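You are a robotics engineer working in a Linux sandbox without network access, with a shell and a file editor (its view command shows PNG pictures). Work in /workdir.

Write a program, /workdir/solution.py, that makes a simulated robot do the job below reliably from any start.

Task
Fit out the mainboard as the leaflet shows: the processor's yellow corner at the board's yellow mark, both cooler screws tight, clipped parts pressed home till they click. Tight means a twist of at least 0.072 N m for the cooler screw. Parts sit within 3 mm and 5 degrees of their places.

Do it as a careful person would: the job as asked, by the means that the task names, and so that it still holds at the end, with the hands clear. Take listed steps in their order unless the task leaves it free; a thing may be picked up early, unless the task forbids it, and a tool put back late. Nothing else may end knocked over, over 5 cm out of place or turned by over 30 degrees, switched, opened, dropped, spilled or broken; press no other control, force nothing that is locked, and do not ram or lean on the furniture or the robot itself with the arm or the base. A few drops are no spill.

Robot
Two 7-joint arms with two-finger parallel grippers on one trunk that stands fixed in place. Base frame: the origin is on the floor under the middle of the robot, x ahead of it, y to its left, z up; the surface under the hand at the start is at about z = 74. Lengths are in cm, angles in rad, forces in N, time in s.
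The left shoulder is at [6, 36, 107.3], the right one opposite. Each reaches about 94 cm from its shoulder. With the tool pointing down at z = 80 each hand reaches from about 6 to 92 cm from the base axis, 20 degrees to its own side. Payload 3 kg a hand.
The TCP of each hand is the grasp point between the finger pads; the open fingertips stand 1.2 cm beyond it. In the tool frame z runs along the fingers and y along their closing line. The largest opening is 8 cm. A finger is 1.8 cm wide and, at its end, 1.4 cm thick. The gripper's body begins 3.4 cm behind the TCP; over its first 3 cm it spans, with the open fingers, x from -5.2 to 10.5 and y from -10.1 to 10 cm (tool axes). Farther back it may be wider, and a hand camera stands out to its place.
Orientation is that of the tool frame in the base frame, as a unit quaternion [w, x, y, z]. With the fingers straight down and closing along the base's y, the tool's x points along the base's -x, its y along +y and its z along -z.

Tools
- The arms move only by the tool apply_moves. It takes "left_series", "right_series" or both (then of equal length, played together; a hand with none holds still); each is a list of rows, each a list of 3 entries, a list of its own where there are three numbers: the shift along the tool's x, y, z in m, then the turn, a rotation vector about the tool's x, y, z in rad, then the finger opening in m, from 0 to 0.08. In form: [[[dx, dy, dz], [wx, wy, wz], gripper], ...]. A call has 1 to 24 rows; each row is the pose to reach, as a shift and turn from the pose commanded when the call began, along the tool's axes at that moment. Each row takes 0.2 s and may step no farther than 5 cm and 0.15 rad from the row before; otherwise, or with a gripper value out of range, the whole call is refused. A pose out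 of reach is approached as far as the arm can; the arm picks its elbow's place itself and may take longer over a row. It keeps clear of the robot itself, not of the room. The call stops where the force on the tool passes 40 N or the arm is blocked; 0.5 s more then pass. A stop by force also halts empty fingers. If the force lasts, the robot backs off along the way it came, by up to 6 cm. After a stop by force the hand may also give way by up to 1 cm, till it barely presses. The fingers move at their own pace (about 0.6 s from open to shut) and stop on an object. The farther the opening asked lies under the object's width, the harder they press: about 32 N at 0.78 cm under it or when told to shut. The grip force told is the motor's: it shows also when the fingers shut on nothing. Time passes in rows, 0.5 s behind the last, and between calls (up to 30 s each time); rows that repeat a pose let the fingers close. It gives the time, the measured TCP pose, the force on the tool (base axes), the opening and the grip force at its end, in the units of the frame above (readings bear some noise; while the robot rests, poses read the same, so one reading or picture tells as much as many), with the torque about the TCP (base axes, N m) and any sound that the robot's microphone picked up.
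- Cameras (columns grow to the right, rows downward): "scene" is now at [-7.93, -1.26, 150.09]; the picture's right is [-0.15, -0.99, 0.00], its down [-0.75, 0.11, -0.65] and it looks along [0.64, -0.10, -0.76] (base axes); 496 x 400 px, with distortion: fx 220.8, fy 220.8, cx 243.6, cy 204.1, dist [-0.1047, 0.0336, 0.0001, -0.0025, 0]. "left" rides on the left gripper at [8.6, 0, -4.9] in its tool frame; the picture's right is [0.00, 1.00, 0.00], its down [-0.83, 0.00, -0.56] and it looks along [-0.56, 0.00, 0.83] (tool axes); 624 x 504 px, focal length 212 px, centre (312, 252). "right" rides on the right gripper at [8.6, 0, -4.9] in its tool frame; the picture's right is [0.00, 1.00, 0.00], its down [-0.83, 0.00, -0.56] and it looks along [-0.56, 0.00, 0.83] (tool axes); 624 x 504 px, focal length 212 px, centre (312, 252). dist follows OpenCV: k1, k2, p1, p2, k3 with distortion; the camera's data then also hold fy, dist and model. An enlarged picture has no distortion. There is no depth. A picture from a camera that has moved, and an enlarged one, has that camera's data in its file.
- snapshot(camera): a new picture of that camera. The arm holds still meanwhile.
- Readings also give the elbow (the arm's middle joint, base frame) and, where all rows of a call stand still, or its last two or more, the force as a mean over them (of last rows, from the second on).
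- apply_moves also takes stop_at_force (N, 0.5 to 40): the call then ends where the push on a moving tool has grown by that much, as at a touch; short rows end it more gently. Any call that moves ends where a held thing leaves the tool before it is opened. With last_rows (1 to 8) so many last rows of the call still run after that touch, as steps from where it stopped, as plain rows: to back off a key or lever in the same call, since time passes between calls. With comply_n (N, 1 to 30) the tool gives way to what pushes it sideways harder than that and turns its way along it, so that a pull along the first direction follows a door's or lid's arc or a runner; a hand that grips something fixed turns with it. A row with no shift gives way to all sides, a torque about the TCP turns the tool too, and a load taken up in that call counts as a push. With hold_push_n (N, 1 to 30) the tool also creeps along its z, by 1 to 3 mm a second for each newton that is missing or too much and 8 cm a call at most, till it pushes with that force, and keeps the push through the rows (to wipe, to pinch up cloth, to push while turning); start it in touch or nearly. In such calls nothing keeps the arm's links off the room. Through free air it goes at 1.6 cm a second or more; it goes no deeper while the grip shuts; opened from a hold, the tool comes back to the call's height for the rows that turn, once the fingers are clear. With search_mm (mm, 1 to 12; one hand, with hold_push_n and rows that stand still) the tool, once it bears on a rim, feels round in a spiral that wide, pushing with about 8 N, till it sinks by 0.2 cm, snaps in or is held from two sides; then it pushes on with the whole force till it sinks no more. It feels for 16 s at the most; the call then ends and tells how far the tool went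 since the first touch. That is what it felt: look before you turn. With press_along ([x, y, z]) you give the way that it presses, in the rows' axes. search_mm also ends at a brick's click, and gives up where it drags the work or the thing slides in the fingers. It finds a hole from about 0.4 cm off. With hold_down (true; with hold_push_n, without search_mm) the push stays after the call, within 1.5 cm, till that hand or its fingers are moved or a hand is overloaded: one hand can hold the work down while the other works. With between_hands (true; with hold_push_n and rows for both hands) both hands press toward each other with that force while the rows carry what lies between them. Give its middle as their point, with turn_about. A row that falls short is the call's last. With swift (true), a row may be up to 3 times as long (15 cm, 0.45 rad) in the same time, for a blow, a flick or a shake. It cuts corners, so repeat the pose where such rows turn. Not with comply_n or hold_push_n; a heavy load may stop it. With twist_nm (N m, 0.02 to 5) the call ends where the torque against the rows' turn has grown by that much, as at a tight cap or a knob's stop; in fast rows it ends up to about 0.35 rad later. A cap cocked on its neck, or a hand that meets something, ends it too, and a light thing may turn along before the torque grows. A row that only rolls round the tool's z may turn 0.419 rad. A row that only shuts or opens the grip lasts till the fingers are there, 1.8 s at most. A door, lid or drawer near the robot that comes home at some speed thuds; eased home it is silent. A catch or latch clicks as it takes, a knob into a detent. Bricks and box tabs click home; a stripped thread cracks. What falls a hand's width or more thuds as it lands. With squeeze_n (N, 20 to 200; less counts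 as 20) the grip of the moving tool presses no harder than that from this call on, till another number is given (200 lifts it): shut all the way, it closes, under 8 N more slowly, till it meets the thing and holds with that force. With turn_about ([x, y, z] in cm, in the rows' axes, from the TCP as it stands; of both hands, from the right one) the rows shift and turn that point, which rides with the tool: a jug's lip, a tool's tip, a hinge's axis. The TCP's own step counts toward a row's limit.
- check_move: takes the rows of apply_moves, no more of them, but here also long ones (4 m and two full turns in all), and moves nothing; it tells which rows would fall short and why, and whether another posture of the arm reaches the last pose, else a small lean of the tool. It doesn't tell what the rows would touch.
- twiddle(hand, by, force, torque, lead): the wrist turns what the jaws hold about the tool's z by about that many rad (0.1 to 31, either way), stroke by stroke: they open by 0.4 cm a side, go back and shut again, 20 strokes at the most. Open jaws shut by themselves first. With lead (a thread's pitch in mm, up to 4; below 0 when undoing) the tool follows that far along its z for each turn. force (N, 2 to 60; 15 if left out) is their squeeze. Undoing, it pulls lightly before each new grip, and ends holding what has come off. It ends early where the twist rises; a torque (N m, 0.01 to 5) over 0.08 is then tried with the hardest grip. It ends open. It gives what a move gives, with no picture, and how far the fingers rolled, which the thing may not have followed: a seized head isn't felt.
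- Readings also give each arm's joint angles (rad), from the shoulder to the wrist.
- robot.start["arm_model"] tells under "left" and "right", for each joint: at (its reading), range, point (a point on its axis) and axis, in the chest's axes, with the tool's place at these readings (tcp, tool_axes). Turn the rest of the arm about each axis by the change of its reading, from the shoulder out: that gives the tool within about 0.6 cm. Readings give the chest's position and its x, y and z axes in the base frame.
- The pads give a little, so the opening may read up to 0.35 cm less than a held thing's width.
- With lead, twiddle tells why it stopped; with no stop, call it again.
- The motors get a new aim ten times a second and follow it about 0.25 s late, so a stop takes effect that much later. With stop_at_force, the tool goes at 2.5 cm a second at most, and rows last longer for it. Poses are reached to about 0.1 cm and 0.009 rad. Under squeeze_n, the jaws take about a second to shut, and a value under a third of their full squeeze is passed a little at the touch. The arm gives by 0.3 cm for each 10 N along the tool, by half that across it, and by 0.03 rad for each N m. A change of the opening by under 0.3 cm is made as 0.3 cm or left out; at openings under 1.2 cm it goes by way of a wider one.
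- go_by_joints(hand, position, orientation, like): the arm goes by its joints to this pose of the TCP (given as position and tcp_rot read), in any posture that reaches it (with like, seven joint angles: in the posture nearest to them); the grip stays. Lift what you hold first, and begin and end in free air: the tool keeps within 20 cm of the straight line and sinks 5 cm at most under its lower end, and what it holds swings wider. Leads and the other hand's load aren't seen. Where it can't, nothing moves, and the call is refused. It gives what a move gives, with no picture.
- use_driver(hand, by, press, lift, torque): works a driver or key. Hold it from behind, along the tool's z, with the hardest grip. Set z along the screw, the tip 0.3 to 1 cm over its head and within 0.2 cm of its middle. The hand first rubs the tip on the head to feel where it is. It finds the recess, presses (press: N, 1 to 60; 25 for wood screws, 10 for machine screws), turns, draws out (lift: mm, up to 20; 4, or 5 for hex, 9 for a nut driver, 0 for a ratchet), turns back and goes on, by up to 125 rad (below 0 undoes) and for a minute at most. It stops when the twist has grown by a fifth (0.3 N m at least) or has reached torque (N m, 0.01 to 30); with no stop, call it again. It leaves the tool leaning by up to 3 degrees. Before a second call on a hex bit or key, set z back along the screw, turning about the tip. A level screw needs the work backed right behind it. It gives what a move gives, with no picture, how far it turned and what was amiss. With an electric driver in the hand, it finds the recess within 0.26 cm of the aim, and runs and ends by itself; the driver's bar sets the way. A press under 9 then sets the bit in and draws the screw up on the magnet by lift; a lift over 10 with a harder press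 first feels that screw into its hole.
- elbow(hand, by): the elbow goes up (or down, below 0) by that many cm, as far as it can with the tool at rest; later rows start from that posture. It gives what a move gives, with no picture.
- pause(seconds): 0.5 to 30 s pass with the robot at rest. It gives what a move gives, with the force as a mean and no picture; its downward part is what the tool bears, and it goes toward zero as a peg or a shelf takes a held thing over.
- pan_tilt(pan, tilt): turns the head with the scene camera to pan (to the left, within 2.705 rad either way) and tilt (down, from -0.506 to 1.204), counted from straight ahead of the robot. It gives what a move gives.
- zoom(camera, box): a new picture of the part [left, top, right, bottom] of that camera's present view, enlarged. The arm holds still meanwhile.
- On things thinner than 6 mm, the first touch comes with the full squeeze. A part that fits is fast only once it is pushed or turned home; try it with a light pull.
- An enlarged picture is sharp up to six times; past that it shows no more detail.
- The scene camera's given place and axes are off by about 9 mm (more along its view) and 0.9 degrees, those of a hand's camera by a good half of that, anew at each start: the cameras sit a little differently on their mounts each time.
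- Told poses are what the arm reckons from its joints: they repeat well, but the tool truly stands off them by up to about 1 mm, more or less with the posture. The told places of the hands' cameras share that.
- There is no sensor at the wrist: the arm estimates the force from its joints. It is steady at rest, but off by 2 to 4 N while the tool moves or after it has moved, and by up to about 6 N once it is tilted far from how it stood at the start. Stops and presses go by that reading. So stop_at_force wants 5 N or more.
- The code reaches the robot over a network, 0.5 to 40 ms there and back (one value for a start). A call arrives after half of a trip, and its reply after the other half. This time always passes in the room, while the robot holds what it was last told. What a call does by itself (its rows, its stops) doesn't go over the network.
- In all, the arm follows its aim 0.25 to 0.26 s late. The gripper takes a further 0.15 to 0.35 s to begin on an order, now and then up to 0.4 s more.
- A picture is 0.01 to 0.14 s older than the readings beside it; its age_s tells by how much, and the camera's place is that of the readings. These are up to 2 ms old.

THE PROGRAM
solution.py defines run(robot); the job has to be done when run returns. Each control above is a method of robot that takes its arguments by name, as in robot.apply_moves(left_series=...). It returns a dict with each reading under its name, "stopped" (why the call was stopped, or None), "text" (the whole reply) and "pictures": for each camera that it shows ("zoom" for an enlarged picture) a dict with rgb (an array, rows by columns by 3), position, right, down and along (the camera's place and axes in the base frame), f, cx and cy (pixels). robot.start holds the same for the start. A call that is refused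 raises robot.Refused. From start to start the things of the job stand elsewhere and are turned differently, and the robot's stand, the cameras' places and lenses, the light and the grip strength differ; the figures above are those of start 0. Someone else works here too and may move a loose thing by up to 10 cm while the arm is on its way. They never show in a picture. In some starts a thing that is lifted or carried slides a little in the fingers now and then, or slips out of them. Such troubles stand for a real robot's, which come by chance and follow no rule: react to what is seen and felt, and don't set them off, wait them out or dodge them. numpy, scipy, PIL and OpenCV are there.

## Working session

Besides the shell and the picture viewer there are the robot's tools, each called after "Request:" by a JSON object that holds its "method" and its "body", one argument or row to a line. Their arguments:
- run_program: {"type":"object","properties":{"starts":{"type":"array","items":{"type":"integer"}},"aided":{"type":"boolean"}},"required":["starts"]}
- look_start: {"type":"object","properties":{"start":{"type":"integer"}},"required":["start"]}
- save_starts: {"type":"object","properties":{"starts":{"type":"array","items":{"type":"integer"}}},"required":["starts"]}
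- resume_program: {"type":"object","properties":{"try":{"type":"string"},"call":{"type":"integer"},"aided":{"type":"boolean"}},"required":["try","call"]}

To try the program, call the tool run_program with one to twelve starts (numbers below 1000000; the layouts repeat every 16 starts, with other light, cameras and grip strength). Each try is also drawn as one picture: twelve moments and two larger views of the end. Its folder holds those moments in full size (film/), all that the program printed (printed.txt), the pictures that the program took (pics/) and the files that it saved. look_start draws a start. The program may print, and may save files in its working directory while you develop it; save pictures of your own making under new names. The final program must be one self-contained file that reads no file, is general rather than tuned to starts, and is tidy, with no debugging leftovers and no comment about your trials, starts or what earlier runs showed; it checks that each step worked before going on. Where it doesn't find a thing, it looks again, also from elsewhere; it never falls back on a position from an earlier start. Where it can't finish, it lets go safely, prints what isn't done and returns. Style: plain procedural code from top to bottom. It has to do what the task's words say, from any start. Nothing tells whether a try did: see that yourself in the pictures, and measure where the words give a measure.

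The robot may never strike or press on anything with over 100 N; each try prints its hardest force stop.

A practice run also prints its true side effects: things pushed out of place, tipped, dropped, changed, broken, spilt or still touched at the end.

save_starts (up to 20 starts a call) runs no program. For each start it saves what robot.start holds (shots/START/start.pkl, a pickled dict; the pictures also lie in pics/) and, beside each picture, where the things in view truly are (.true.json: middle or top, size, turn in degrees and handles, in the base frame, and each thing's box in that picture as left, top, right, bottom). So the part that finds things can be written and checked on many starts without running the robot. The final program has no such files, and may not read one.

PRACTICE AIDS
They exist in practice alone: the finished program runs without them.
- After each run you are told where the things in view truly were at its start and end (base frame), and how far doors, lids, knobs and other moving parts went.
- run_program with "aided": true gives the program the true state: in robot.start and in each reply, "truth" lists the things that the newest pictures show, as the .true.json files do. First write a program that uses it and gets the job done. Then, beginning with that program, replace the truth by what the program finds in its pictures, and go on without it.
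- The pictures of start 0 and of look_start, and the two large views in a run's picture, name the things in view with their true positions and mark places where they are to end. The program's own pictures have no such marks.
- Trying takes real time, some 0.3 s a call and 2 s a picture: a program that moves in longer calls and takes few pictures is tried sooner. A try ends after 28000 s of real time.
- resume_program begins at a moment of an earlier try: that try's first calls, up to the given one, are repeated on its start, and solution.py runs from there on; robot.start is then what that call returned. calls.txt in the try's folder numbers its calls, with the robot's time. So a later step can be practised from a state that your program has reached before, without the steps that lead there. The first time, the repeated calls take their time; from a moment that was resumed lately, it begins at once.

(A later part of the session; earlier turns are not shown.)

```bash
cd /workdir; cut -c1-200 runs/052_start310/debug.txt | sed -n 171,260p | grep -v "^[0-9]*: push" | head -50; grep -n "TRUE moved processor cooler" runs/052_start310/debug.txt; cat src/f_find.py; cat src/e_look.py | head -53
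```

```text
1029: inspect cooler (76.32 7.49 77.90 y111.5 t54.3) (78.44 6.50 77.30 y100.2 t61.4) 0.5 [0.825]
1033: inspect cooler (76.32 7.49 77.90 y111.5 t54.3) (78.88 7.58 77.14 y96.2 t57.7) 0.51 [0.824]
1037: inspect cooler (77.23 17.05 74.00 y-174.3 t0.0) (77.25 17.23 74.00 y-164.6 t0.0) 0.36 [0.421]
1040: inspect cooler (77.23 17.05 74.00 y-174.3 t0.0) (77.97 16.17 73.60 y-159.3 t10.7) 0.34 [0.387]
1044: inspect cooler (76.40 7.03 76.86 y95.9 t58.2) (78.71 5.77 76.37 y99.6 t62.0) 0.52 [0.873]
1048: inspect cooler (76.40 7.03 76.86 y95.9 t58.2) (77.58 6.86 78.06 y81.5 t75.1) 0.53 [0.831]
1052: inspect cooler (79.13 6.03 76.15 y115.9 t40.3) (78.92 6.70 76.56 y105.9 t50.3) 0.54 [0.834]
1055: inspect cooler (79.13 6.03 76.15 y115.9 t40.3) (79.31 5.96 75.92 y116.1 t39.3) 0.47 [0.733]
1081: inspect cooler (37.97 -38.16 79.81 y100.9 t74.8) (38.02 -38.18 79.77 y100.1 t76.0) 0.38 [0.559]
1085: inspect cooler (37.97 -38.16 79.81 y100.9 t74.8) (38.00 -38.21 79.85 y99.9 t76.1) 0.24 [0.45]
1086: unwind right [ 0.24 -0.36 -0.51  2.85  0.25  0.72 -2.02] [-0.22 -0.32  0.    2.84  0.49  0.77 -2.2 ] [-0.21 -0.32 -0.    2.84  0.49  0.78 -2.19] [-0.02 -0.06 -0.03 | -0.0 0.1 0.2]
1090: inspect cooler (37.60 -37.35 80.17 y77.5 t75.5) (37.73 -37.40 80.11 y80.8 t75.7) 0.37 [0.644]
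1091: unwind right [-0.52 -0.34  0.54  2.82  0.29  0.63 -0.2 ] [-0.03 -0.3   0.    2.83 -0.    0.61  0.01] [-0.03 -0.3   0.    2.83 -0.    0.61  0.01] [-0.06 0.01 -0.05 | 0.2 -0.0 -0.3]
1095: inspect cooler (37.60 -37.35 80.17 y77.5 t75.5) (39.63 -38.63 79.64 y74.8 t61.1) 0.27 [0.581]
1096: unwind right [ 0.33 -0.41 -0.6   2.87  0.17  0.72 -1.96] [-0.21 -0.34  0.    2.85  0.49  0.79 -2.2 ] [-0.2  -0.34 -0.    2.85  0.49  0.79 -2.2 ] [0.02 -0.03 0.03 | 0.0 -0.2 0.2]
1099: unwind left [ 0.12 -0.31 -0.46  2.4  -0.16  1.03 -0.24] [-0.36 -0.28  0.    2.4  -0.    1.02 -0.37] [-0.35 -0.28 -0.01  2.4  -0.    1.02 -0.37] [-0.03 0.03 -0.02 | 0.2 0.1 0.2]
1103: inspect cooler (77.62 18.47 77.62 y-73.5 t179.2) (77.64 18.51 77.58 y-73.1 t179.8) 0.7 [0.771]
1106: inspect cooler (77.62 18.47 77.62 y-73.5 t179.2) (77.65 18.50 77.56 y-73.1 t179.9) 0.72 [0.817]
1107: unwind left [-0.34  0.87  0.64  1.5  -0.19  0.82 -1.24] [ 0.16  0.75  0.    1.48  0.44  0.87 -1.58] [-0.16  0.79  0.4   1.5   0.08  0.81 -1.38] [-0.02 0.05 -0.01 | -0.1 -0.1 -0.2]
1111: unwind right [-0.4   0.26  0.51  1.84 -0.16  0.88  0.06] [ 0.07  0.23  0.    1.84  0.01  0.87 -0.05] [ 0.06  0.23  0.01  1.84  0.02  0.87 -0.06] [-0.03 0.06 -0.03 | -0.1 -0.2 -0.0]
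1114: inspect cooler (84.81 -23.10 79.31 y117.9 t83.2) (84.81 -23.10 79.31 y117.9 t83.2) 0.0 [0.329]
1120: inspect cooler (102.96 22.07 74.00 y-144.6 t0.0) (103.00 22.07 74.00 y-144.1 t0.0) 0.17 [0.216]
1120: plan cooler 0.0 0 inf
1120: plan cooler 0.0 263 inf
1120: pick cooler left [0.00 0.00 0.50 | -180.0 0.0 -0.1] 6.6
1125: hover cooler [0.00 0.00 -0.00 | 0.0 0.0 0.0] 0.74 2.5
1128: reach in [0.04 0.02 0.04 | 0.0 0.1 0.2]
1129: shut 5.78 5.8 l f[-0.3,-1.1,0.9] tq[-0.07,-0.02,0.07] w5.78 g36 | 
1132: TRUE held cooler off(tool) [-0.04 -0.04 -0.05] in tool [ 0.   -0.04  1.23] yaw -73.0 tilt 180 belief (77.63 18.46 81.05 y-73.2 t179.9)
1132: in hand cooler [-0.08 -0.00 -0.04 | -0.0 0.1 -0.1] 0.7 5.78
1132: seat costs inf
1132: CHECKPOINT picked cooler 1132 1992.0 cpu 213 MB 429
1132: handover (61.04 25.38 88.33 y-150.0 t101.3) [0.00 0.01 2.86 | 18.8 18.8 -88.6] 5.8
1134: unwind left [-0.07  0.99  0.44  1.32 -0.46  0.93 -0.82] [ 0.24  0.93  0.    1.34 -0.    0.88 -1.04] [-0.02  0.97  0.35  1.33 -0.37  0.91 -0.86] [0.00 -0.01 -0.04 | -0.0 0.0 0.1]
1137: unwind left [-0.45  0.54  0.7   2.12  0.86  0.21  0.24] [ 0.2   0.44  0.    2.07  1.31  0.46 -0.  ] [-0.32  0.5   0.56  2.1   1.    0.27  0.15] [-0.00 0.02 0.03 | 0.1 0.1 0.1]
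1139: unwind left [-0.61  0.51  0.74  2.19  1.7   0.49  0.56] [0.08 0.39 0.   2.21 1.84 0.76 0.63] [-0.18  0.4   0.29  2.2   1.8   0.66  0.62] [0.08 0.04 0.04 | 0.1 -0.1 -0.4]
1145: TRUE held cooler off(tool) [-0.03 -0.02 -0.03] in tool [-0.06 -0.02  1.21] yaw -150.0 tilt 101 belief (61.04 25.44 88.27 y-149.9 t101.3)
1145: in hand cooler [0.00 0.00 -0.00 | -0.1 -0.0 -0.1] 0.74 5.78
1148: TRUE held cooler off(tool) [-0.03 -0.02 -0.02] in tool [-0.06 -0.02  1.22] yaw -150.0 tilt 101 belief (61.03 25.45 88.28 y-149.9 t101.2)
1148: taker sees [-0.03 0.01 0.01 | 0.1 -0.2 -0.2] 0.85
1148: CHECKPOINT meeting 1148 2024.1 cpu 213 MB 429
1151: reach in [0.03 0.03 0.01 | 0.1 0.2 0.3]
1152: shut 5.78 5.8 r f[3.8,2.5,0.1] tq[0.05,-0.03,0.46] w5.78 g36 | 
1157: TRUE held cooler off(tool) [0.02 0.02 0.01] in tool [-0.45  0.02  0.99] yaw -150.0 tilt 101 belief (61.03 25.46 88.29 y-150.2 t101.4)
1157: in hand cooler [-0.01 0.02 0.03 | -0.0 -0.1 -0.1] 0.79 5.78
1157: seat costs 0.2
1166: TRUE held cooler off(tool) [-0.03 -0.01 -0.02] in tool [-0.51  0.01  0.98] yaw 86.0 tilt 0 belief (55.16 -9.19 78.89 y85.9 t0.1)
1166: dots None
1167: TRUE held cooler off(tool) [-0.03 -0.01 -0.02] in tool [-0.51  0.01  0.98] yaw 86.0 tilt 0 belief (55.16 -9.19 78.89 y85.9 t0.1)
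1167: dots ('[0.01 0.02 -0.02 | 0.0 -0.0 0.1]', 106)
228:1178: TRUE moved processor cooler [55.2, -9.2, 78.1] 86.0 0 first [72.  20.  75.8 -7.5  0. ]

# ---------------------------------------------------------------- finding the things

UPRIGHT_CARD = shift(z=TABLE + 0.6)
POSTURES = {  # how each thing may rest, apart from its place and its turn about the vertical
    "board": [shift(z=TABLE + 1.6)],
    "leaflet": [shift(z=TABLE + 0.4) @ turn("y", 30)],
    "processor": [shift(z=TABLE + 1.5)],
    "driver": [shift(z=TABLE + 0.65)],
    "screw": [shift(z=TABLE + 0.17) @ turn("y", 75)],
    "memory": [UPRIGHT_CARD],
    "network card": [UPRIGHT_CARD],
    "video card": [UPRIGHT_CARD] + [shift(z=TABLE + 0.4 + 1.9 * np.sin(np.radians(abs(lean)))) @ turn("x", lean)
                                    for lean in (25, 50, 70, 90, 90, 90)],
}
ON_TABLE = {"screw": POSTURES["screw"], "video card": [shift(z=TABLE + 1.97) @ turn("x", 90)], "memory": [],
            "network card": []}  # how a thing is laid on the bare table, if not upright
IN_HOLDER = {"memory 1": flat(-1, -10.4, 0.6, -90), "memory 2": flat(-1, -6, 0.6, -90),
             "network card": shift(-1.4, 0.64, 0.6), "video card": shift(-2.4, 8.66, 0.6)}
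IN_STAND = shift(4.2, 0, 0.65)
CARDS, SCREWS = tuple(IN_HOLDER), ("screw 1", "screw 2")


def middle_of(name):
    return apply(S.things[name], model_of(name).middle)


def balance_white(views):
    """Takes the table for grey."""
    for hand in HANDS:
        colours = np.concatenate([view.rgb[::6, ::6].reshape(-1, 3) for view in views if view.hand == hand]) + 1.0
        S.balance[hand] = (1 / np.median(colours / colours.mean(1, keepdims=True), 0)).astype(np.float32)


def table_edge(views):
    """The x at which the table begins."""
    xs = np.arange(15, 60, 0.25)
    points = np.stack(np.broadcast_arrays(xs[:, None], np.arange(-55, 56, 2), TABLE), -1)
    rises = []
    for view in views:
        near, far = (project(view, points + [dx, 0, 0]) for dx in (-1.5, 1.5))
        grey = np.log(view.rgb.mean(2) + 5)
        rise = grey[cells(grey, far)] - grey[cells(grey, near)]
        rises.append(np.where(in_picture(view, near) & in_picture(view, far), rise.clip(-0.3, 0.3), np.nan))
    rises = np.hstack(rises)
    return xs[(np.nansum(rises, 1) / (np.isfinite(rises).sum(1) + 10)).argmax()]


def blanked(views, names):
    """The views with the floor, the fingers and the named things wiped out."""
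    copies = []
    for view in views:
        spots = np.stack(np.meshgrid(*map(np.arange, view.rgb.shape[1::-1])), -1)[::4, ::4]
        mask = (on_level(view, spots, TABLE)[..., 0] > S.table_edge - 1).astype(np.uint8)
        mask = cv2.resize(mask, view.rgb.shape[1::-1]) * view.open
        for pose, half in zip(*joined(fingers_in(view), *[boxes_of(name) for name in names if name in S.things])):
            corners = project(view, apply(pose, CORNERS * (half + 0.15))).clip(-5000, 5000)
            cv2.fillConvexPoly(mask, cv2.convexHull(corners.astype(np.int32)), 0)
        copies.append(SimpleNamespace(**{**vars(view), "open": mask}))
    return copies


def open_round(name, view, point):
    """The view with all wiped out but what can be seen of a small thing near this point."""
    spots = np.stack(np.meshgrid(*map(np.arange, view.rgb.shape[1::-1])), -1)[::4, ::4]
    points = on_level(view, spots, point[2] + 0.4)
    mask = np.linalg.norm(points - point, axis=2) < 2.2
    mask[mask] = ~covered(points[mask], camera(view)[:3, 3], obstacles(name))
    return SimpleNamespace(**{**vars(view), "open": cv2.resize(np.uint8(mask), view.rgb.shape[1::-1])})


def changed(old, new):
    """A mask of the spots that differ between two pictures taken from about the same place."""
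    spots = np.stack(np.meshgrid(*map(np.arange, new.rgb.shape[1::-1])), -1) + 0.5
    spots = np.float32(project(old, on_level(new, spots, TABLE + 2.5)) - 0.5)
    then, now = (np.log(view.rgb.astype(np.float32).mean(2) + 25) for view in (old, new))
    spots -= cv2.phaseCorrelate(cv2.remap(then, spots, None, cv2.INTER_LINEAR), now)[0]
    then = cv2.remap(then, spots, None, cv2.INTER_LINEAR)
    then += np.median(now - then)
    change = 0
    for blur in (0.8, 2.5):
        a, b = (cv2.GaussianBlur(image, (0, 0), blur) for image in (then, now))
        change += np.abs(b - b.clip(cv2.erode(a, None), cv2.dilate(a, None)))
    change = cv2.GaussianBlur(change * in_picture(old, spots, 10), (0, 0), 3)
    return cv2.dilate(np.uint8(change > max(0.03, 0.3 * change.max())), np.ones((15, 15)))


def blurs_for(name, views, point, coarsest):
    finest = max(0.8 / max(sharpness(view, point) for view in views), 0.012 * model_of(name).radius)
    return np.geomspace(max(coarsest, finest), finest, 4)


def resting(name, pose, height=TABLE):
    """The pose with the thing's middle over the origin and its lowest point at this height."""
    model = model_of(name)
    return shift(*-apply(pose, model.middle)[:2], height - apply(pose, model.edge)[:, 2].min()) @ pose


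def tumbled(name, last):
    """Postures in which a thing may have landed: as it last was or on any side, aslant, on top of things."""
    sides = [np.eye(4), turn("x", 180), turn("x", 90), turn("x", -90), turn("y", 90), turn("y", -90)]
    depths = np.repeat(model_of(name).half[::-1], 2)
    sides = [side for side, depth in zip(sides, depths) if depth < 2.1 * depths.min()]
    sides += [last] * (len(sides) // 2)
    if name == "network card":
        sides = sides * 2 + [turn("y", -90)]  # it can stand on its bracket
    if name in SCREWS:
        sides = POSTURES["screw"] * 5 + [turn("y", lean) for lean in (20, 45, 60, 90, 115, 145, 180)]
    return [resting(name, spin(S.random.normal(size=3) * S.random.choice([0, 0.1, 0.25])) @ sides[k % len(sides)],
                    TABLE + S.random.choice([0, 0, 1.6, 1.6, 2.3, S.random.uniform(0, 5.5)])) for k in range(300)]


def in_reach(poses):
    return np.min([np.linalg.norm(poses[:, :2, 3] - shoulder(hand)[:2], axis=1) for hand in HANDS], 0) < 97


def search(name, views, near=(60, 0), radius=100.0, count=24):
    """Looks near a point for a thing that rests as usual. Gives poses and scores, best first."""
    poses = guesses(name, views, POSTURES.get(name.rstrip(" 12"), [shift(z=TABLE)]), 6000, near, radius)
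    if name == "leaflet":
        poses = poses[(poses[:, 1, 1] > 0.7) & (poses[:, 0, 3] > near[0] - 22)]  # it faces the robot
    else:
        poses = poses[in_reach(poses)]
    if not len(poses):
        return poses, np.zeros(0)
    blurs = blurs_for(name, views, poses[:, :3, 3].mean(0), 0.14 * model_of(name).radius)
    return climb(name, views, poses, blurs, count=count)


def search_fallen(name, views, near, radius, last):
    """Looks near a point for a thing that may have landed anyhow. Gives poses, best first."""
    model, maps, postures = model_of(name), relief(name), tumbled(name, last)
    colours = set(model.colour) & set(range(len(HUES)))
    views = blanked(views, [other for other in known("board") if colours & set(model_of(other).colour)])
    below = np.vstack([swung(postures, S.random.uniform(0, 2 * np.pi, 20000)),
                       swung([resting(name, last)], S.random.normal(0, 0.3, 10000))])
    scatter = S.random.uniform(0.05, 0.5, (len(below), 1)) * min(radius, 10)
    below[:, :2, 3] += near[:2] + S.random.normal(size=(len(below), 2)) * scatter
    below[:, 2, 3] -= clearance(name, below, maps[0])
    poses = guesses(name, views, postures, 100000 * (radius > 2), near, radius)
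    poses = np.vstack([below, S.random.permutation(poses[(misfit(name, poses, maps) < 0.3) & in_reach(poses)])[:40000]])
    return climb(name, views, poses, blurs_for(name, views, near, 0.14 * model.radius), FREE, 64, maps)[0]


def known(*left_out):
    return [name for name in S.things if name not in left_out and name not in [h[0] for h in S.held.values() if h]]


def find_holder(views):
    """Finds the card holder by the memory sticks in it, and takes the cards to stand in their places."""
    sticks = search("memory", blanked(views, known()), count=64)[0]
    poses = np.concatenate([sticks @ inverse(IN_HOLDER[name]) for name in ("memory 1", "memory 2")])
    scores = likeness("holder", views, poses, 0.3)
    for name in ("memory 1", "memory 2", "network card"):
        scores += likeness(name, views, poses @ IN_HOLDER[name], 0.3)
    S.things["holder"] = climb("holder", views, poses[[scores.argmax()]], [0.2, 0.1])[0][0]
    for name in ("memory 1", "memory 2", "network card"):
        S.things[name] = S.things["holder"] @ IN_HOLDER[name]


def specks(views):
    """The places of small things that lie on the bare table, the clearest first."""
    found = []
    for view in blanked(views, known()):
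        grey = np.log(cv2.GaussianBlur(view.rgb.astype(np.float32).mean(2), (0, 0), 0.8) + 8)
        rough = np.abs(grey - cv2.GaussianBlur(grey, (0, 0), 3)).clip(0, 0.15)
        speck = (cv2.GaussianBlur(rough, (0, 0), 4) - 1.7 * cv2.GaussianBlur(rough * view.open, (0, 0), 12))
        speck *= cv2.erode(view.open, np.ones((9, 9)), borderValue=0)
        v, u = np.nonzero((speck == cv2.dilate(speck, np.ones((15, 15)))) & (speck > 0.004))
        found += zip(speck[v, u], on_level(view, np.column_stack([u, v]), TABLE + 0.4))
    places = []
    for _, place in sorted(found, key=lambda pair: -pair[0]):
        if S.table_edge + 2.5 < place[0] < 100 and all(np.linalg.norm(place - other) > 2 for other in places):
            places.append(place)
    return places


def take_stock(views):
    """Gives each thing the place where it most likely is."""
    for name in ("stand", "holder", "leaflet", "video card", "block", "rest", "frame", "low sink", "tall sink",
                 "drive sink", "chipset sink", "fan", "cooler"):
        if name == "holder":
            find_holder(views)
            continue
        region = {"video card": lambda: (middle_of("holder"), 28),
                  "leaflet": lambda: (middle_of("board") + [35, 0, 0], 28)}.get(name, tuple)()
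        poses, scores = search(name, blanked(views, known(name, "holder" if name == "video card" else "")), *region)
        print(name, np.round(scores[:3], 2), show(poses[0]))  #dbg
        if not len(poses):
            raise Trouble(f"the {name} is not to be seen")
        S.things[name] = poses[0]
        if name == "stand":
            poses = np.array([poses[0], poses[0] @ turn("z", 180)])
            S.things[name] = poses[likeness("driver", views, poses @ IN_STAND, 0.4).argmax()]
            S.things["driver"] = S.things[name] @ IN_STAND
    S.things["processor"] = raised(S.things["rest"], 1.5)


def renew(name, views):
    """Notes the thing's new place if the views show it to have moved; tells whether they do."""
    old, radius = S.things[name], model_of(name).radius
    alike = [other for other in known(name) if other[:-1] == name[:-1]]
    poses = search(name, blanked(views, ["board", "leaflet"] + alike), middle_of(name), 12 + radius)[0]
    if not len(poses):
        return False
    new = poses[0] @ turn("z", 180 * (name == "stand" and apart(old, poses[0])[1] > 90))
    if np.diff(likeness(name, views, np.array([old, new]), 0.05 * radius)) < 0.35:
        return False
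    print("moved", name, show(old), show(new))  #dbg
    S.things[name] = new
    return True


def renew_stock():
    """Surveys the table for loose things that have moved. Gives the views."""
    views = survey()
    for name in known("board", "leaflet", *SCREWS, *S.seats):
        renew(name, views)
    S.doubt = False
    return views


def survey():
    """Pictures of the whole table from high up."""
    views = []
    for hand, y, xs in (("right", -40, (32, 50, 66)), ("left", 36, (32, 50, 66)), ("left", 0, (66, 50, 32))):
        for x in xs:
            travel(hand, shift(x + 8.6, y, 108) @ turn("y", -15 if x > 60 else 0) @ DOWN)
            views.append(as_view(hand, call("zoom", camera=hand, box=[156, 30, 468, 282])["pictures"]["zoom"]))
            keep("survey", views[-1])  #dbg
    return views


def find_board_and_mounts(board):
    """Looks at the board from several sides with each camera."""
    matches = []
    for hand in HANDS[::-1]:
        for around, lean in ((0, 0), (-60, 20), (-120, 0), (-30, -25)):
            view = look_at(board[:3, 3], 20, 8, around, lean, [hand])
            match = match_dots(view, board, 3.5)
            print(hand, around, lean, match and (show(match[0]), len(match[1])), joints(hand))  #dbg
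            keep("board", view)  #dbg
            if match:
                matches.append((view, *match[1:]))
    if min(sum(view.hand == hand for view, _, _ in matches) for hand in HANDS) < 2:
        raise Trouble("the board's dots are not to be seen")
    return calibrate(matches, board)


def fit(name, views, pose, doubt, freedom=LEVEL):
    """Fits a thing that is within about doubt cm of the pose to close views. Gives its pose and its match."""
    model = model_of(name)
    blurs = blurs_for(name, views, apply(pose, model.middle), doubt)
    starts = climb(name, views, jiggled(name, pose[None], 300, doubt, freedom)[0], blurs, freedom, count=8)[0][:3]
    spread = np.where(freedom, np.repeat([0.5, 0.5 / model.radius], 3), [0.02, 0.02, 0.04, 0.002, 0.002, 0.002])
    others = obstacles(name, "holder") if S.things else None
    fits = [refine(name, views, start, start, spread, shift(*apply(start, model.middle)), others, 3 * blurs[-1])
            for start in [pose, *starts]]
    return max(fits, key=lambda found: found[1] + 0.06 * (found is fits[0]))

# ---------------------------------------------------------------- looking

def photograph(hand, target, half):
    """An enlarged picture that shows half cm all round the target."""
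    rest()
    plain = S.plain[hand]
    size = np.array(plain.rgb.shape[1::-1])
    local = apply(inverse(tool(hand) @ S.mount[hand]), target)
    span = size * np.clip(half * plain.f * np.linalg.norm(local) / max(local[2], 1) ** 2 / size[1], 1 / 14, 0.499)
    middle = np.clip(pixels(plain, local), span, size - span)
    reply = call("zoom", camera=hand, box=np.round(np.append(middle - span, middle + span)).astype(int).tolist())
    return as_view(hand, reply["pictures"]["zoom"])


def view_pose(hand, target, distance, yaw, lean, ahead):
    """The tool's pose whose camera sees the target from this distance, ahead degrees off the tool's z."""
    rotation = turn("z", yaw) @ turn("y", -lean) @ DOWN
    eye = target - distance * apply(rotation @ turn("y", -ahead), [0, 0, 1])
    return shift(*(eye - apply(rotation, S.mount[hand][:3, 3]))) @ rotation


def view_poses(hand, target, distance, around, lean, name):
    """Poses in reach that see the target, turned by about around degrees from the usual one; the best first.

    If a thing is named, those are preferred from which no other thing hides it.
    """
    options = [(abs(more) / 40 + abs(leaning - lean) / 20 + abs(ahead - 18) / 18 + 4 * (farther - 1),
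                view_pose(hand, target, distance * farther, outward(hand, target) + around + more, leaning, ahead))
               for more in (0, -25, 25, -50, 50, -80, 80) for leaning in {lean, -20, 0, 15, 30}
               for ahead in (4, 18, 32) for farther in (1, 1.3, 1.7)]
    costs, poses = map(np.array, zip(*options))
    if name:
        points = target + CORNERS * [0.3, 0.3, 0.1] + [0, 0, 0.2]
        eyes = np.repeat((poses @ S.mount[hand])[:, :3, 3], 8, 0)
        costs += 5 * covered(np.tile(points, (len(poses), 1)), eyes, obstacles(name)).reshape(-1, 8).mean(1)
    poses = poses[np.argsort(costs, kind="stable")]
    angles, room = postures(hand, poses)
    return poses[(room > 0.15) & (gaps(poses, carried(hand), obstacles()) > 2) & (arm_gaps(hand, angles) > 1)]


def look_at(target, distance, half, around=0, lean=0, hands=HANDS, name=None):
    """Looks at the target with the nearest hand that is free and gets there."""
    for hand in sorted(hands, key=lambda hand: np.linalg.norm(shoulder(hand) - target)):
        for pose in [] if S.held[hand] else view_poses(hand, target, distance, around * side_of(hand), lean, name)[:4]:
            try:
                travel(hand, pose)
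                return photograph(hand, target, half)
            except NoWay:
                continue
    raise NoWay("no camera can be brought near")
```

```bash
cd /workdir; cat dev/off.py; cat src/d_see.py | sed -n 1,290p; grep -n "leaflet" src/b_models.py
```

```text
import sys,pickle,glob,time
sys.path.insert(0,'/workdir/dev')
from build import source
exec(compile(source(),'SRC','exec'))
np.set_printoptions(precision=3,suppress=True,linewidth=170)
def load(run):
    L=pickle.load(open(glob.glob(f'/workdir/runs/{run}/log.pkl')[-1],'rb'))
    for l in L:
        for v in (l.get('view'),l.get('old')):
            if v is not None and v.rgb.ndim<3: v.rgb=cv2.imdecode(v.rgb,1);v.open=cv2.imdecode(v.open,0)
    return L
def mont(ims,cols,out='/tmp/a.png',sc=1,gam=0.75,labels=None):
    h=max(i.shape[0] for i in ims);w=max(i.shape[1] for i in ims)
    rows=(len(ims)+cols-1)//cols
    M=np.zeros((rows*h,cols*w,3),np.uint8)
    for i,im in enumerate(ims):
        im=(255*(np.clip(im,0,255)/255.)**gam).astype(np.uint8).copy()
        if im.ndim==2: im=np.dstack([im]*3)
        if labels: cv2.putText(im,str(labels[i]),(4,24),0,0.55/sc,(255,255,0),2)
        M[(i//cols)*h:(i//cols)*h+im.shape[0],(i%cols)*w:(i%cols)*w+im.shape[1]]=im
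    if sc!=1: M=cv2.resize(M,None,fx=sc,fy=sc,interpolation=cv2.INTER_AREA)
    cv2.imwrite(out,M[...,::-1])
def oldview(l):
    T=l.get('tool')
    if T is None: T=shift(*l['pose'][0]);T[:3,:3]=l['pose'][1]
    q=Rotation.from_matrix(T[:3,:3]).as_quat();h=l['hand']
    S.reading={h+'_tcp_rot':[q[3],*q[:3]],h+'_position':T[:3,3],h+'_grip_width':l.get('g',8)}
    v=as_view(h,l['cam']);v.tag=l['tag'];v.truth=l.get('truth');return v
def fresh():
    CAM=shift(8.6,0,-4.9);CAM[:3,:3]=np.array([[0,1,0],[-0.8264,0,-0.563],[-0.563,0,0.8264]]).T;S.mount={h:CAM.copy() for h in HANDS};S.balance={h:np.ones(3,np.float32) for h in HANDS};S.random=np.random.default_rng(0)
S.models={};fresh()
def draw(v,items,im=None,col=(255,0,255),r=1):
    im=v.rgb.copy() if im is None else im
    for n,p in items:
        m=model_of(n);e=visible_edges(m,apply(inverse(p),camera(v)[:3,3]),m.cores)
        for u in project(v,apply(p,m.edge[e])):
            if abs(u).max()<2000: cv2.circle(im,(int(u[0]*4-2),int(u[1]*4-2)),int(r*3),col,-1,shift=2)
    return im
def show(p): return '(%.2f %.2f %.2f y%.1f t%.1f)'%(*p[:3,3],heading(p),np.degrees(np.arccos(min(1,p[2,2]))))
def six(p): return '[%.2f %.2f %.2f | %.1f %.1f %.1f]'%(*p[:3,3],*np.degrees(rotation_vector(p)))
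def state(path):
    d=pickle.load(open(glob.glob('/workdir/runs/'+path)[0],'rb'))[-1];vars(S).update(d)
def ray(v,uv):
    c=camera(v);return c[:3,3],unit(c[:3,:3]@np.append((np.array(uv)-v.centre)/v.f,1))
def tri(*obs):
    A=0;b=0
    for v,uv in obs:
        o,d=ray(v,uv);M=np.eye(3)-np.outer(d,d);A=A+M;b=b+M@o
    p=np.linalg.solve(A,b);return p,[np.linalg.norm(np.cross(p-ray(v,uv)[0],ray(v,uv)[1])).round(3) for v,uv in obs]
def fake(widths={}):
    S.reading={}
    for h in HANDS:
        T=S.aim[h];q=Rotation.from_matrix(T[:3,:3]).as_quat()
        S.reading.update({h+'_tcp_rot':[q[3],*q[:3]],h+'_position':T[:3,3],h+'_grip_width':widths.get(h,S.opening[h]),h+'_joint angles':postures(h,[T])[0][0]})
def why(hand,start,goal,others,n=12):
    own=carried(hand);ends=gaps([start,goal],own,others);print('ends',ends,'rooms',postures(hand,[start,goal])[1],'j7',postures(hand,[start,goal])[0][:,6])
    for k,way in enumerate(plain_ways(hand,start,goal)):
        fine=np.array([p for a,b in zip([start]+way,way) for p in line(a,b,1.5,4)])
        lee=[e+0.3*np.linalg.norm(fine[:,:2,3]-p[:2,3],axis=1)-0.15 for e,p in zip(ends,(start,goal))]
        g=gaps(fine,own,others)-np.minimum(np.min(lee,0),1.5);a,room=postures(hand,[start]+way)
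        if k%3==0 and k<3*n: print(k,len(way),'top %.0f gap %.2f at %d/%d room %.2f at %d dj %.1f arm %.1f'%(fine[:,2,3].max(),g.min(),g.argmin(),len(g),room[2:].min(),room[2:].argmin(),np.abs(np.diff(a[:,6])).max(),arm_gaps(hand,a).min()))

# ---------------------------------------------------------------- pictures

def as_view(hand, picture):
    return SimpleNamespace(hand=hand, tool=tool(hand), width=width(hand), rgb=picture["rgb"], f=picture["f"],
                           centre=np.array([picture["cx"], picture["cy"]]), maps=[],
                           open=np.ones(picture["rgb"].shape[:2], np.uint8))


def camera(view):
    """The camera's pose; its z looks ahead."""
    return view.tool @ S.mount[view.hand]


def pixels(view, local):
    """The pixels of points that are given in the camera's frame."""
    return view.centre + view.f * local[..., :2] / np.maximum(local[..., 2:], 0.5)


def project(view, points):
    return pixels(view, apply(inverse(camera(view)), points))


def in_picture(view, spots, margin=0):
    return ((spots >= margin) & (spots < np.array(view.rgb.shape[1::-1]) - margin)).all(-1)


def on_level(view, spots, z):
    """Where the pixels' rays meet the height z."""
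    eye = camera(view)
    rays = np.append((spots - view.centre) / view.f, np.ones(spots.shape[:-1] + (1,)), -1) @ eye[:3, :3].T
    return eye[:3, 3] + rays * ((z - eye[2, 3]) / np.minimum(rays[..., 2], -0.05))[..., None]


def sharpness(view, point):
    """Pixels to a cm at this point."""
    return view.f / max(apply(inverse(camera(view)), point)[2], 3)


def step_up(value, edge, softness):
    return np.clip((value - edge) / softness + 0.5, 0, 1)


def colour_maps(view):
    """A pyramid of maps: how much each pixel looks like each of the COLOURS, and its edge's direction."""
    if not view.maps:
        image = cv2.GaussianBlur(view.rgb.astype(np.float32), (0, 0), 0.8) * S.balance[view.hand]
        red, green, blue = cv2.split(image)
        a, b, value = red - (green + blue) / 2, (green - blue) * 0.866, image.max(2)
        saturation, hue = np.hypot(a, b) / (value + 10), np.degrees(np.arctan2(b, a))
        plain = 1 - step_up(saturation, 0.2, 0.12)
        value = value / np.percentile(value[plain >= np.percentile(plain, 70)], 65)
        across, down = cv2.Sobel(image, -1, 1, 0) / 8, cv2.Sobel(image, -1, 0, 1) / 8
        slope = np.sqrt((across ** 2 + down ** 2).mean(2)) + 1e-3
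        weight = slope / (slope ** 2 + 9) / np.sqrt(slope ** 2 + 9)
        maps = [(1 - step_up(np.abs((hue - h + 180) % 360 - 180), 9 if abs(h) < 50 else 20, 8))
                * step_up(saturation, 0.22, 0.14) for h in HUES.values()]
        for name in ("orange", "gold"):
            maps[COLOURS.index(name)] *= step_up(saturation, 0.45, 0.15)
        for name in ("brown", "wood"):
            maps[COLOURS.index(name)] *= 1 - step_up(saturation, 0.55, 0.15)
        maps += [plain * (1 - step_up(value, 0.68, 0.3)), plain * step_up(value, 1.17, 0.25),
                 plain * step_up(value, 1.12, 0.25), 0.5 * plain,
                 plain * step_up(cv2.GaussianBlur(slope, (0, 0), 2), 2.5, 3),
                 weight * (across ** 2 - down ** 2).mean(2), weight * 2 * (across * down).mean(2)]
        level = np.dstack(maps).astype(np.float32)
        for k in range(6):
            scaled = level.copy()
            scaled[..., -2:] /= np.linalg.norm(level[..., -2:], axis=2, keepdims=True) + 0.7 / 1.6 ** k
            view.maps.append(scaled.astype(np.float16))
            level = cv2.pyrDown(level)
    return view.maps


def cells(image, spots):
    spots = spots.astype(int)
    return spots[..., 1].clip(0, image.shape[0] - 1), spots[..., 0].clip(0, image.shape[1] - 1)


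def look_up(view, level, spots, channel):
    maps = colour_maps(view)[level]
    return maps[(*cells(maps, spots / 2 ** level + 0.5 * (level > 0)), channel)] * view.open[cells(view.open, spots)]


def likeness(name, views, poses, blur):
    """How well the thing's colours and edges agree with the pictures in each of the poses, from 0 to 2."""
    if len(poses) > 8000:
        return np.concatenate([likeness(name, views, half, blur) for half in np.array_split(poses, 2)])
    model = model_of(name)
    sums = np.zeros((len(poses), 4))
    for view in views:
        local = inverse(camera(view)) @ poses
        middles = local[:, :3, :3] @ model.middle + local[:, :3, 3]
        reach = model.radius * view.f / np.maximum(middles[:, 2:], 3)
        shown = in_picture(view, pixels(view, middles), -0.5 * reach) & (middles[:, 2] > 3)
        if not shown.any():
            continue
        level = int(np.clip(np.round(np.log2(blur * view.f / np.median(middles[shown, 2]))), 0, 5))
        sights = (np.einsum("ni,nij->nj", -middles, local[:, :3, :3]) @ SIGHTS.T).argmax(1)
        for sight in np.unique(sights[shown]):
            these = np.flatnonzero(shown & (sights == sight))
            axes, origin = local[these, :3, :3].transpose(0, 2, 1), local[these, None, :3, 3]
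            edges, faces = (points[:70 if len(poses) > 3000 else None] for points in model.sketch[sight])
            spots = pixels(view, model.face[faces] @ axes + origin)
            seen = in_picture(view, spots)
            sums[these, 0] += (look_up(view, level, spots, model.colour[faces]) * seen).sum(1) / max(len(faces), 1)
            sums[these, 1] += seen.sum(1) / max(len(faces), 1)
            points = model.edge[edges] @ axes + origin
            spots = pixels(view, points)
            u, v = np.moveaxis(pixels(view, points + 0.01 * model.tangent[edges] @ axes) - spots, -1, 0)
            seen = in_picture(view, spots)
            agree = (v * v - u * u) * look_up(view, level, spots, -2) - 2 * u * v * look_up(view, level, spots, -1)
            sums[these, 2] += (agree / (u * u + v * v + 1e-9) * seen).mean(1)
            sums[these, 3] += seen.mean(1)
    return sums[:, 0] / np.maximum(sums[:, 1], 0.8) + sums[:, 2] / np.maximum(sums[:, 3], 0.8)


LEVEL = np.array([1, 1, 0, 0, 0, 1])  # the freedom of a thing that rests on the table
FREE = np.ones(6)


def jiggled(name, poses, count, blur, freedom):
    """For each pose, itself and others near it."""
    model = model_of(name)
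    steps = S.random.normal(size=(len(poses), count, 6)) * freedom * np.repeat([blur, 1.3 * blur / model.radius], 3)
    steps[:, 0] = 0
    turns = Rotation.from_rotvec(steps[..., 3:].reshape(-1, 3)).as_matrix()
    result = np.repeat(poses[:, None], count, 1)
    middles = result[..., :3, :3] @ model.middle + result[..., :3, 3] + steps[..., :3]
    result[..., :3, :3] = turns.reshape(len(poses), count, 3, 3) @ result[..., :3, :3]
    result[..., :3, 3] = middles - result[..., :3, :3] @ model.middle
    return result


def relief(name):
    """Two maps of the height of all other things, a mm to a cell: with their outlines drawn in, and drawn out."""
    heights = np.full((1200, 1600), TABLE, np.float32)
    for pose, half in zip(*obstacles(name)):
        corners = apply(pose, CORNERS * half)
        if TABLE < corners[:, 2].max() < TABLE + 9:
            spots = np.clip(corners[:, :2] * 10 + [0, 800], 0, np.array(heights.shape) - 2).astype(int)
            xs, ys = np.meshgrid(*map(np.arange, spots.min(0), spots.max(0) + 2))
            below = apply(inverse(pose), np.dstack([xs / 10, ys / 10 - 80, 0 * xs]))
            planes = (np.array([-half - 0.03, half + 0.03])[:, None, None] - below) / (pose[2, :3] + 1e-9)
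            bottom, top = planes.min(0).max(2), planes.max(0).min(2)
            heights[xs, ys] = np.maximum(heights[xs, ys], np.where(bottom < top, top - 0.03, TABLE))
    heights = cv2.dilate(heights, np.ones((3, 3)))
    return cv2.erode(heights, np.ones((7, 7))), heights


def clearance(name, poses, heights):
    """How far the thing in each pose is above a map of heights."""
    if len(poses) > 8000:
        return np.concatenate([clearance(name, half, heights) for half in np.array_split(poses, 2)])
    edge = model_of(name).edge
    points = edge[::len(edge) // 120] @ poses[:, :3, :3].transpose(0, 2, 1) + poses[:, None, :3, 3]
    return (points[..., 2] - heights[cells(heights, points[..., 1::-1] * 10 + [800, 0])]).min(1)


def misfit(name, poses, maps):
    """How far the thing in each pose would be sunk into the things under it, or float above them."""
    sunk, afloat = -clearance(name, poses, maps[0]), clearance(name, poses, maps[1])
    return np.clip(np.maximum(sunk - 0.15, afloat - 0.25), 0, 1)


def best_distinct(name, poses, scores, count, gap):
    """The indices of the best poses that differ from each other."""
    model = model_of(name)
    marks = (model.middle + np.diag(model.half)) @ poses[:, :3, :3].transpose(0, 2, 1) + poses[:, None, :3, 3]
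    left, chosen = np.argsort(-scores)[:2000], []
    while len(left) and len(chosen) < count:
        chosen.append(left[0])
        left = left[np.linalg.norm(marks[left] - marks[left[0]], axis=2).max(1) > gap]
    return chosen


def climb(name, views, poses, blurs, freedom=LEVEL, count=24, maps=None):
    """Improves the best of the guessed poses at ever finer blur; gives poses and scores, best first.

    With maps of the relief, the thing has to rest on that.
    """
    def rated(poses, blur):
        return likeness(name, views, poses, blur) - (misfit(name, poses, maps) if maps else 0)

    scores = rated(poses, blurs[0])
    for blur in blurs:
        poses = poses[best_distinct(name, poses, scores, count, 2.5 * blur)]
        for scale in (1, 0.7, 0.5, 0.35):
            near = jiggled(name, poses, 6 + 6 * int(np.count_nonzero(freedom)), blur * scale, freedom)
            scores = rated(near.reshape(-1, 4, 4), blur).reshape(near.shape[:2])
            poses, scores = near[np.arange(len(near)), scores.argmax(1)], scores.max(1)
        count = max(4, count // 2)
    order = best_distinct(name, poses, scores, count, 2.5 * blurs[-1])
    return poses[order], scores[order]


def swung(postures, yaws):
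    """For each of the yaws, one of the postures, taken at random and turned about the vertical."""
    turns = np.tile(np.eye(4), (len(yaws), 1, 1))
    turns[:, :3, :3] = Rotation.from_euler("z", yaws[:, None]).as_matrix()
    return turns @ np.array(postures)[S.random.integers(len(postures), size=len(yaws))]


def guesses(name, views, postures, count, near, radius):
    """Random poses near a point that put a coloured point of the thing on a pixel of that colour."""
    model = model_of(name)
    poses = []
    for colour in np.unique(model.colour):
        spots = []
        for view in views:
            weights = colour_maps(view)[1][..., colour] * view.open[::2, ::2]
            rows_, columns = np.nonzero(weights > 0.4)
            spots.append(np.column_stack([columns, rows_]) * 2.0 + 0.5)
        spots = [s[np.hypot(*(on_level(view, s, TABLE + 1)[:, :2] - near[:2]).T) < radius]
                 for view, s in zip(views, spots)]
        share = count / len(np.unique(model.colour)) / max(1, sum(map(len, spots)))
        for view, found in zip(views, spots):
            number = int(share * len(found))
            if number:
                turned = swung(postures, S.random.uniform(0, 2 * np.pi, number))
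                points = S.random.choice(model.face[model.colour == colour], number)
                points = np.einsum("nij,nj->ni", turned[:, :3, :3], points) + turned[:, :3, 3]
                turned[:, :2, 3] += (on_level(view, S.random.choice(found, number), points[:, 2]) - points)[:, :2]
                poses.append(turned)
    return np.concatenate(poses) if poses else np.zeros((0, 4, 4))


def find_edges(image, spots, normals, reach):
    """The offset of the nearest clear edge along each normal, in pixels, and its contrast."""
    offsets = np.arange(-reach - 1, reach + 1.01, 0.5)
    profile = 0
    for sideways in (-1.5, 0, 1.5):
        grid = (spots + sideways * normals[:, ::-1] * [1, -1])[:, None] + offsets[:, None] * normals[:, None] - 0.5
        profile = profile + cv2.remap(image, grid.astype(np.float32), None, cv2.INTER_LINEAR,
                                      borderMode=cv2.BORDER_REPLICATE) / 3
    slope = np.linalg.norm(profile[:, 2:] - profile[:, :-2], axis=-1)
    before, middle, after = slope[:, :-2], slope[:, 1:-1], slope[:, 2:]
    peaks = middle * (middle >= before) * (middle > after)
    best = np.arange(len(spots)), (np.sqrt(peaks) * np.exp(-1.4 * (offsets[2:-2] / reach) ** 2)).argmax(1)
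    bend = np.minimum(before - 2 * middle + after, -1e-6)
    return offsets[2:-2][best[1]] + np.clip(0.25 * (before - after) / bend, -0.5, 0.5)[best], peaks[best]


def placed(boxes, pose):
    return pose @ boxes[0], boxes[1]


def joined(*groups):
    return np.concatenate([g[0] for g in groups]), np.concatenate([g[1] for g in groups])


def fingers_in(view):
    poses, halves = hand_boxes(view.width)
    return view.tool @ poses[:7], halves[:7]


def refine(name, views, pose, prior, spread, pivot, others=None, reach=0.15):
    """Fits the thing's edges to the pictures. Gives the pose and the share of its edges that were found.

    The pose may leave the prior by about the spread, along and about the pivot's axes.
    """
    model = model_of(name)
    images = [cv2.GaussianBlur(view.rgb.astype(np.float32), (0, 0), 0.8) for view in views]
    seen = []
    for view in views:
        eye = camera(view)[:3, 3]
        chosen = np.flatnonzero(visible_edges(model, apply(inverse(pose), eye), model.cores))
        points = apply(pose, model.edge[chosen])
        clear = in_picture(view, project(view, points), 6) & (points[:, 2] > TABLE - 0.1)
        hiding = fingers_in(view)
        seen.append(chosen[clear & ~covered(points, eye, joined(hiding, others) if others else hiding)])
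    if sum(map(len, seen)) < 20:
        return pose, 0.0
    for stage in reach * np.array([1, 0.7, 0.5, 0.35, 0.25, 0.25]):
        slopes, misses, weights, limits = [], [], [], []
        for view, image, chosen in zip(views, images, seen):
            if len(chosen) == 0:
                continue
            points = apply(pose, model.edge[chosen])
            spots = project(view, points)
            along = unit(project(view, apply(pose, model.edge[chosen] + 0.01 * model.tangent[chosen])) - spots)
            normals = along[:, ::-1] * [1, -1]
            scale = sharpness(view, points.mean(0))
            span = np.ceil(max(2.5, stage * scale) * 2) / 2
            offsets, contrast = find_edges(image, spots, normals, span)
            slope = np.column_stack([((project(view, points + 0.001 * axis) - spots) * normals).sum(1) * 1000
                                     for axis in pivot[:3, :3].T])
            slopes.append(np.hstack([slope, np.cross(apply(inverse(pivot), points), slope)]))
            misses.append(offsets)
            weights.append(np.minimum(contrast / 10, 1) * (contrast > 2.2))
86:    "leaflet": box("paper", (0, 0.3), 21, (0, 30)),
```

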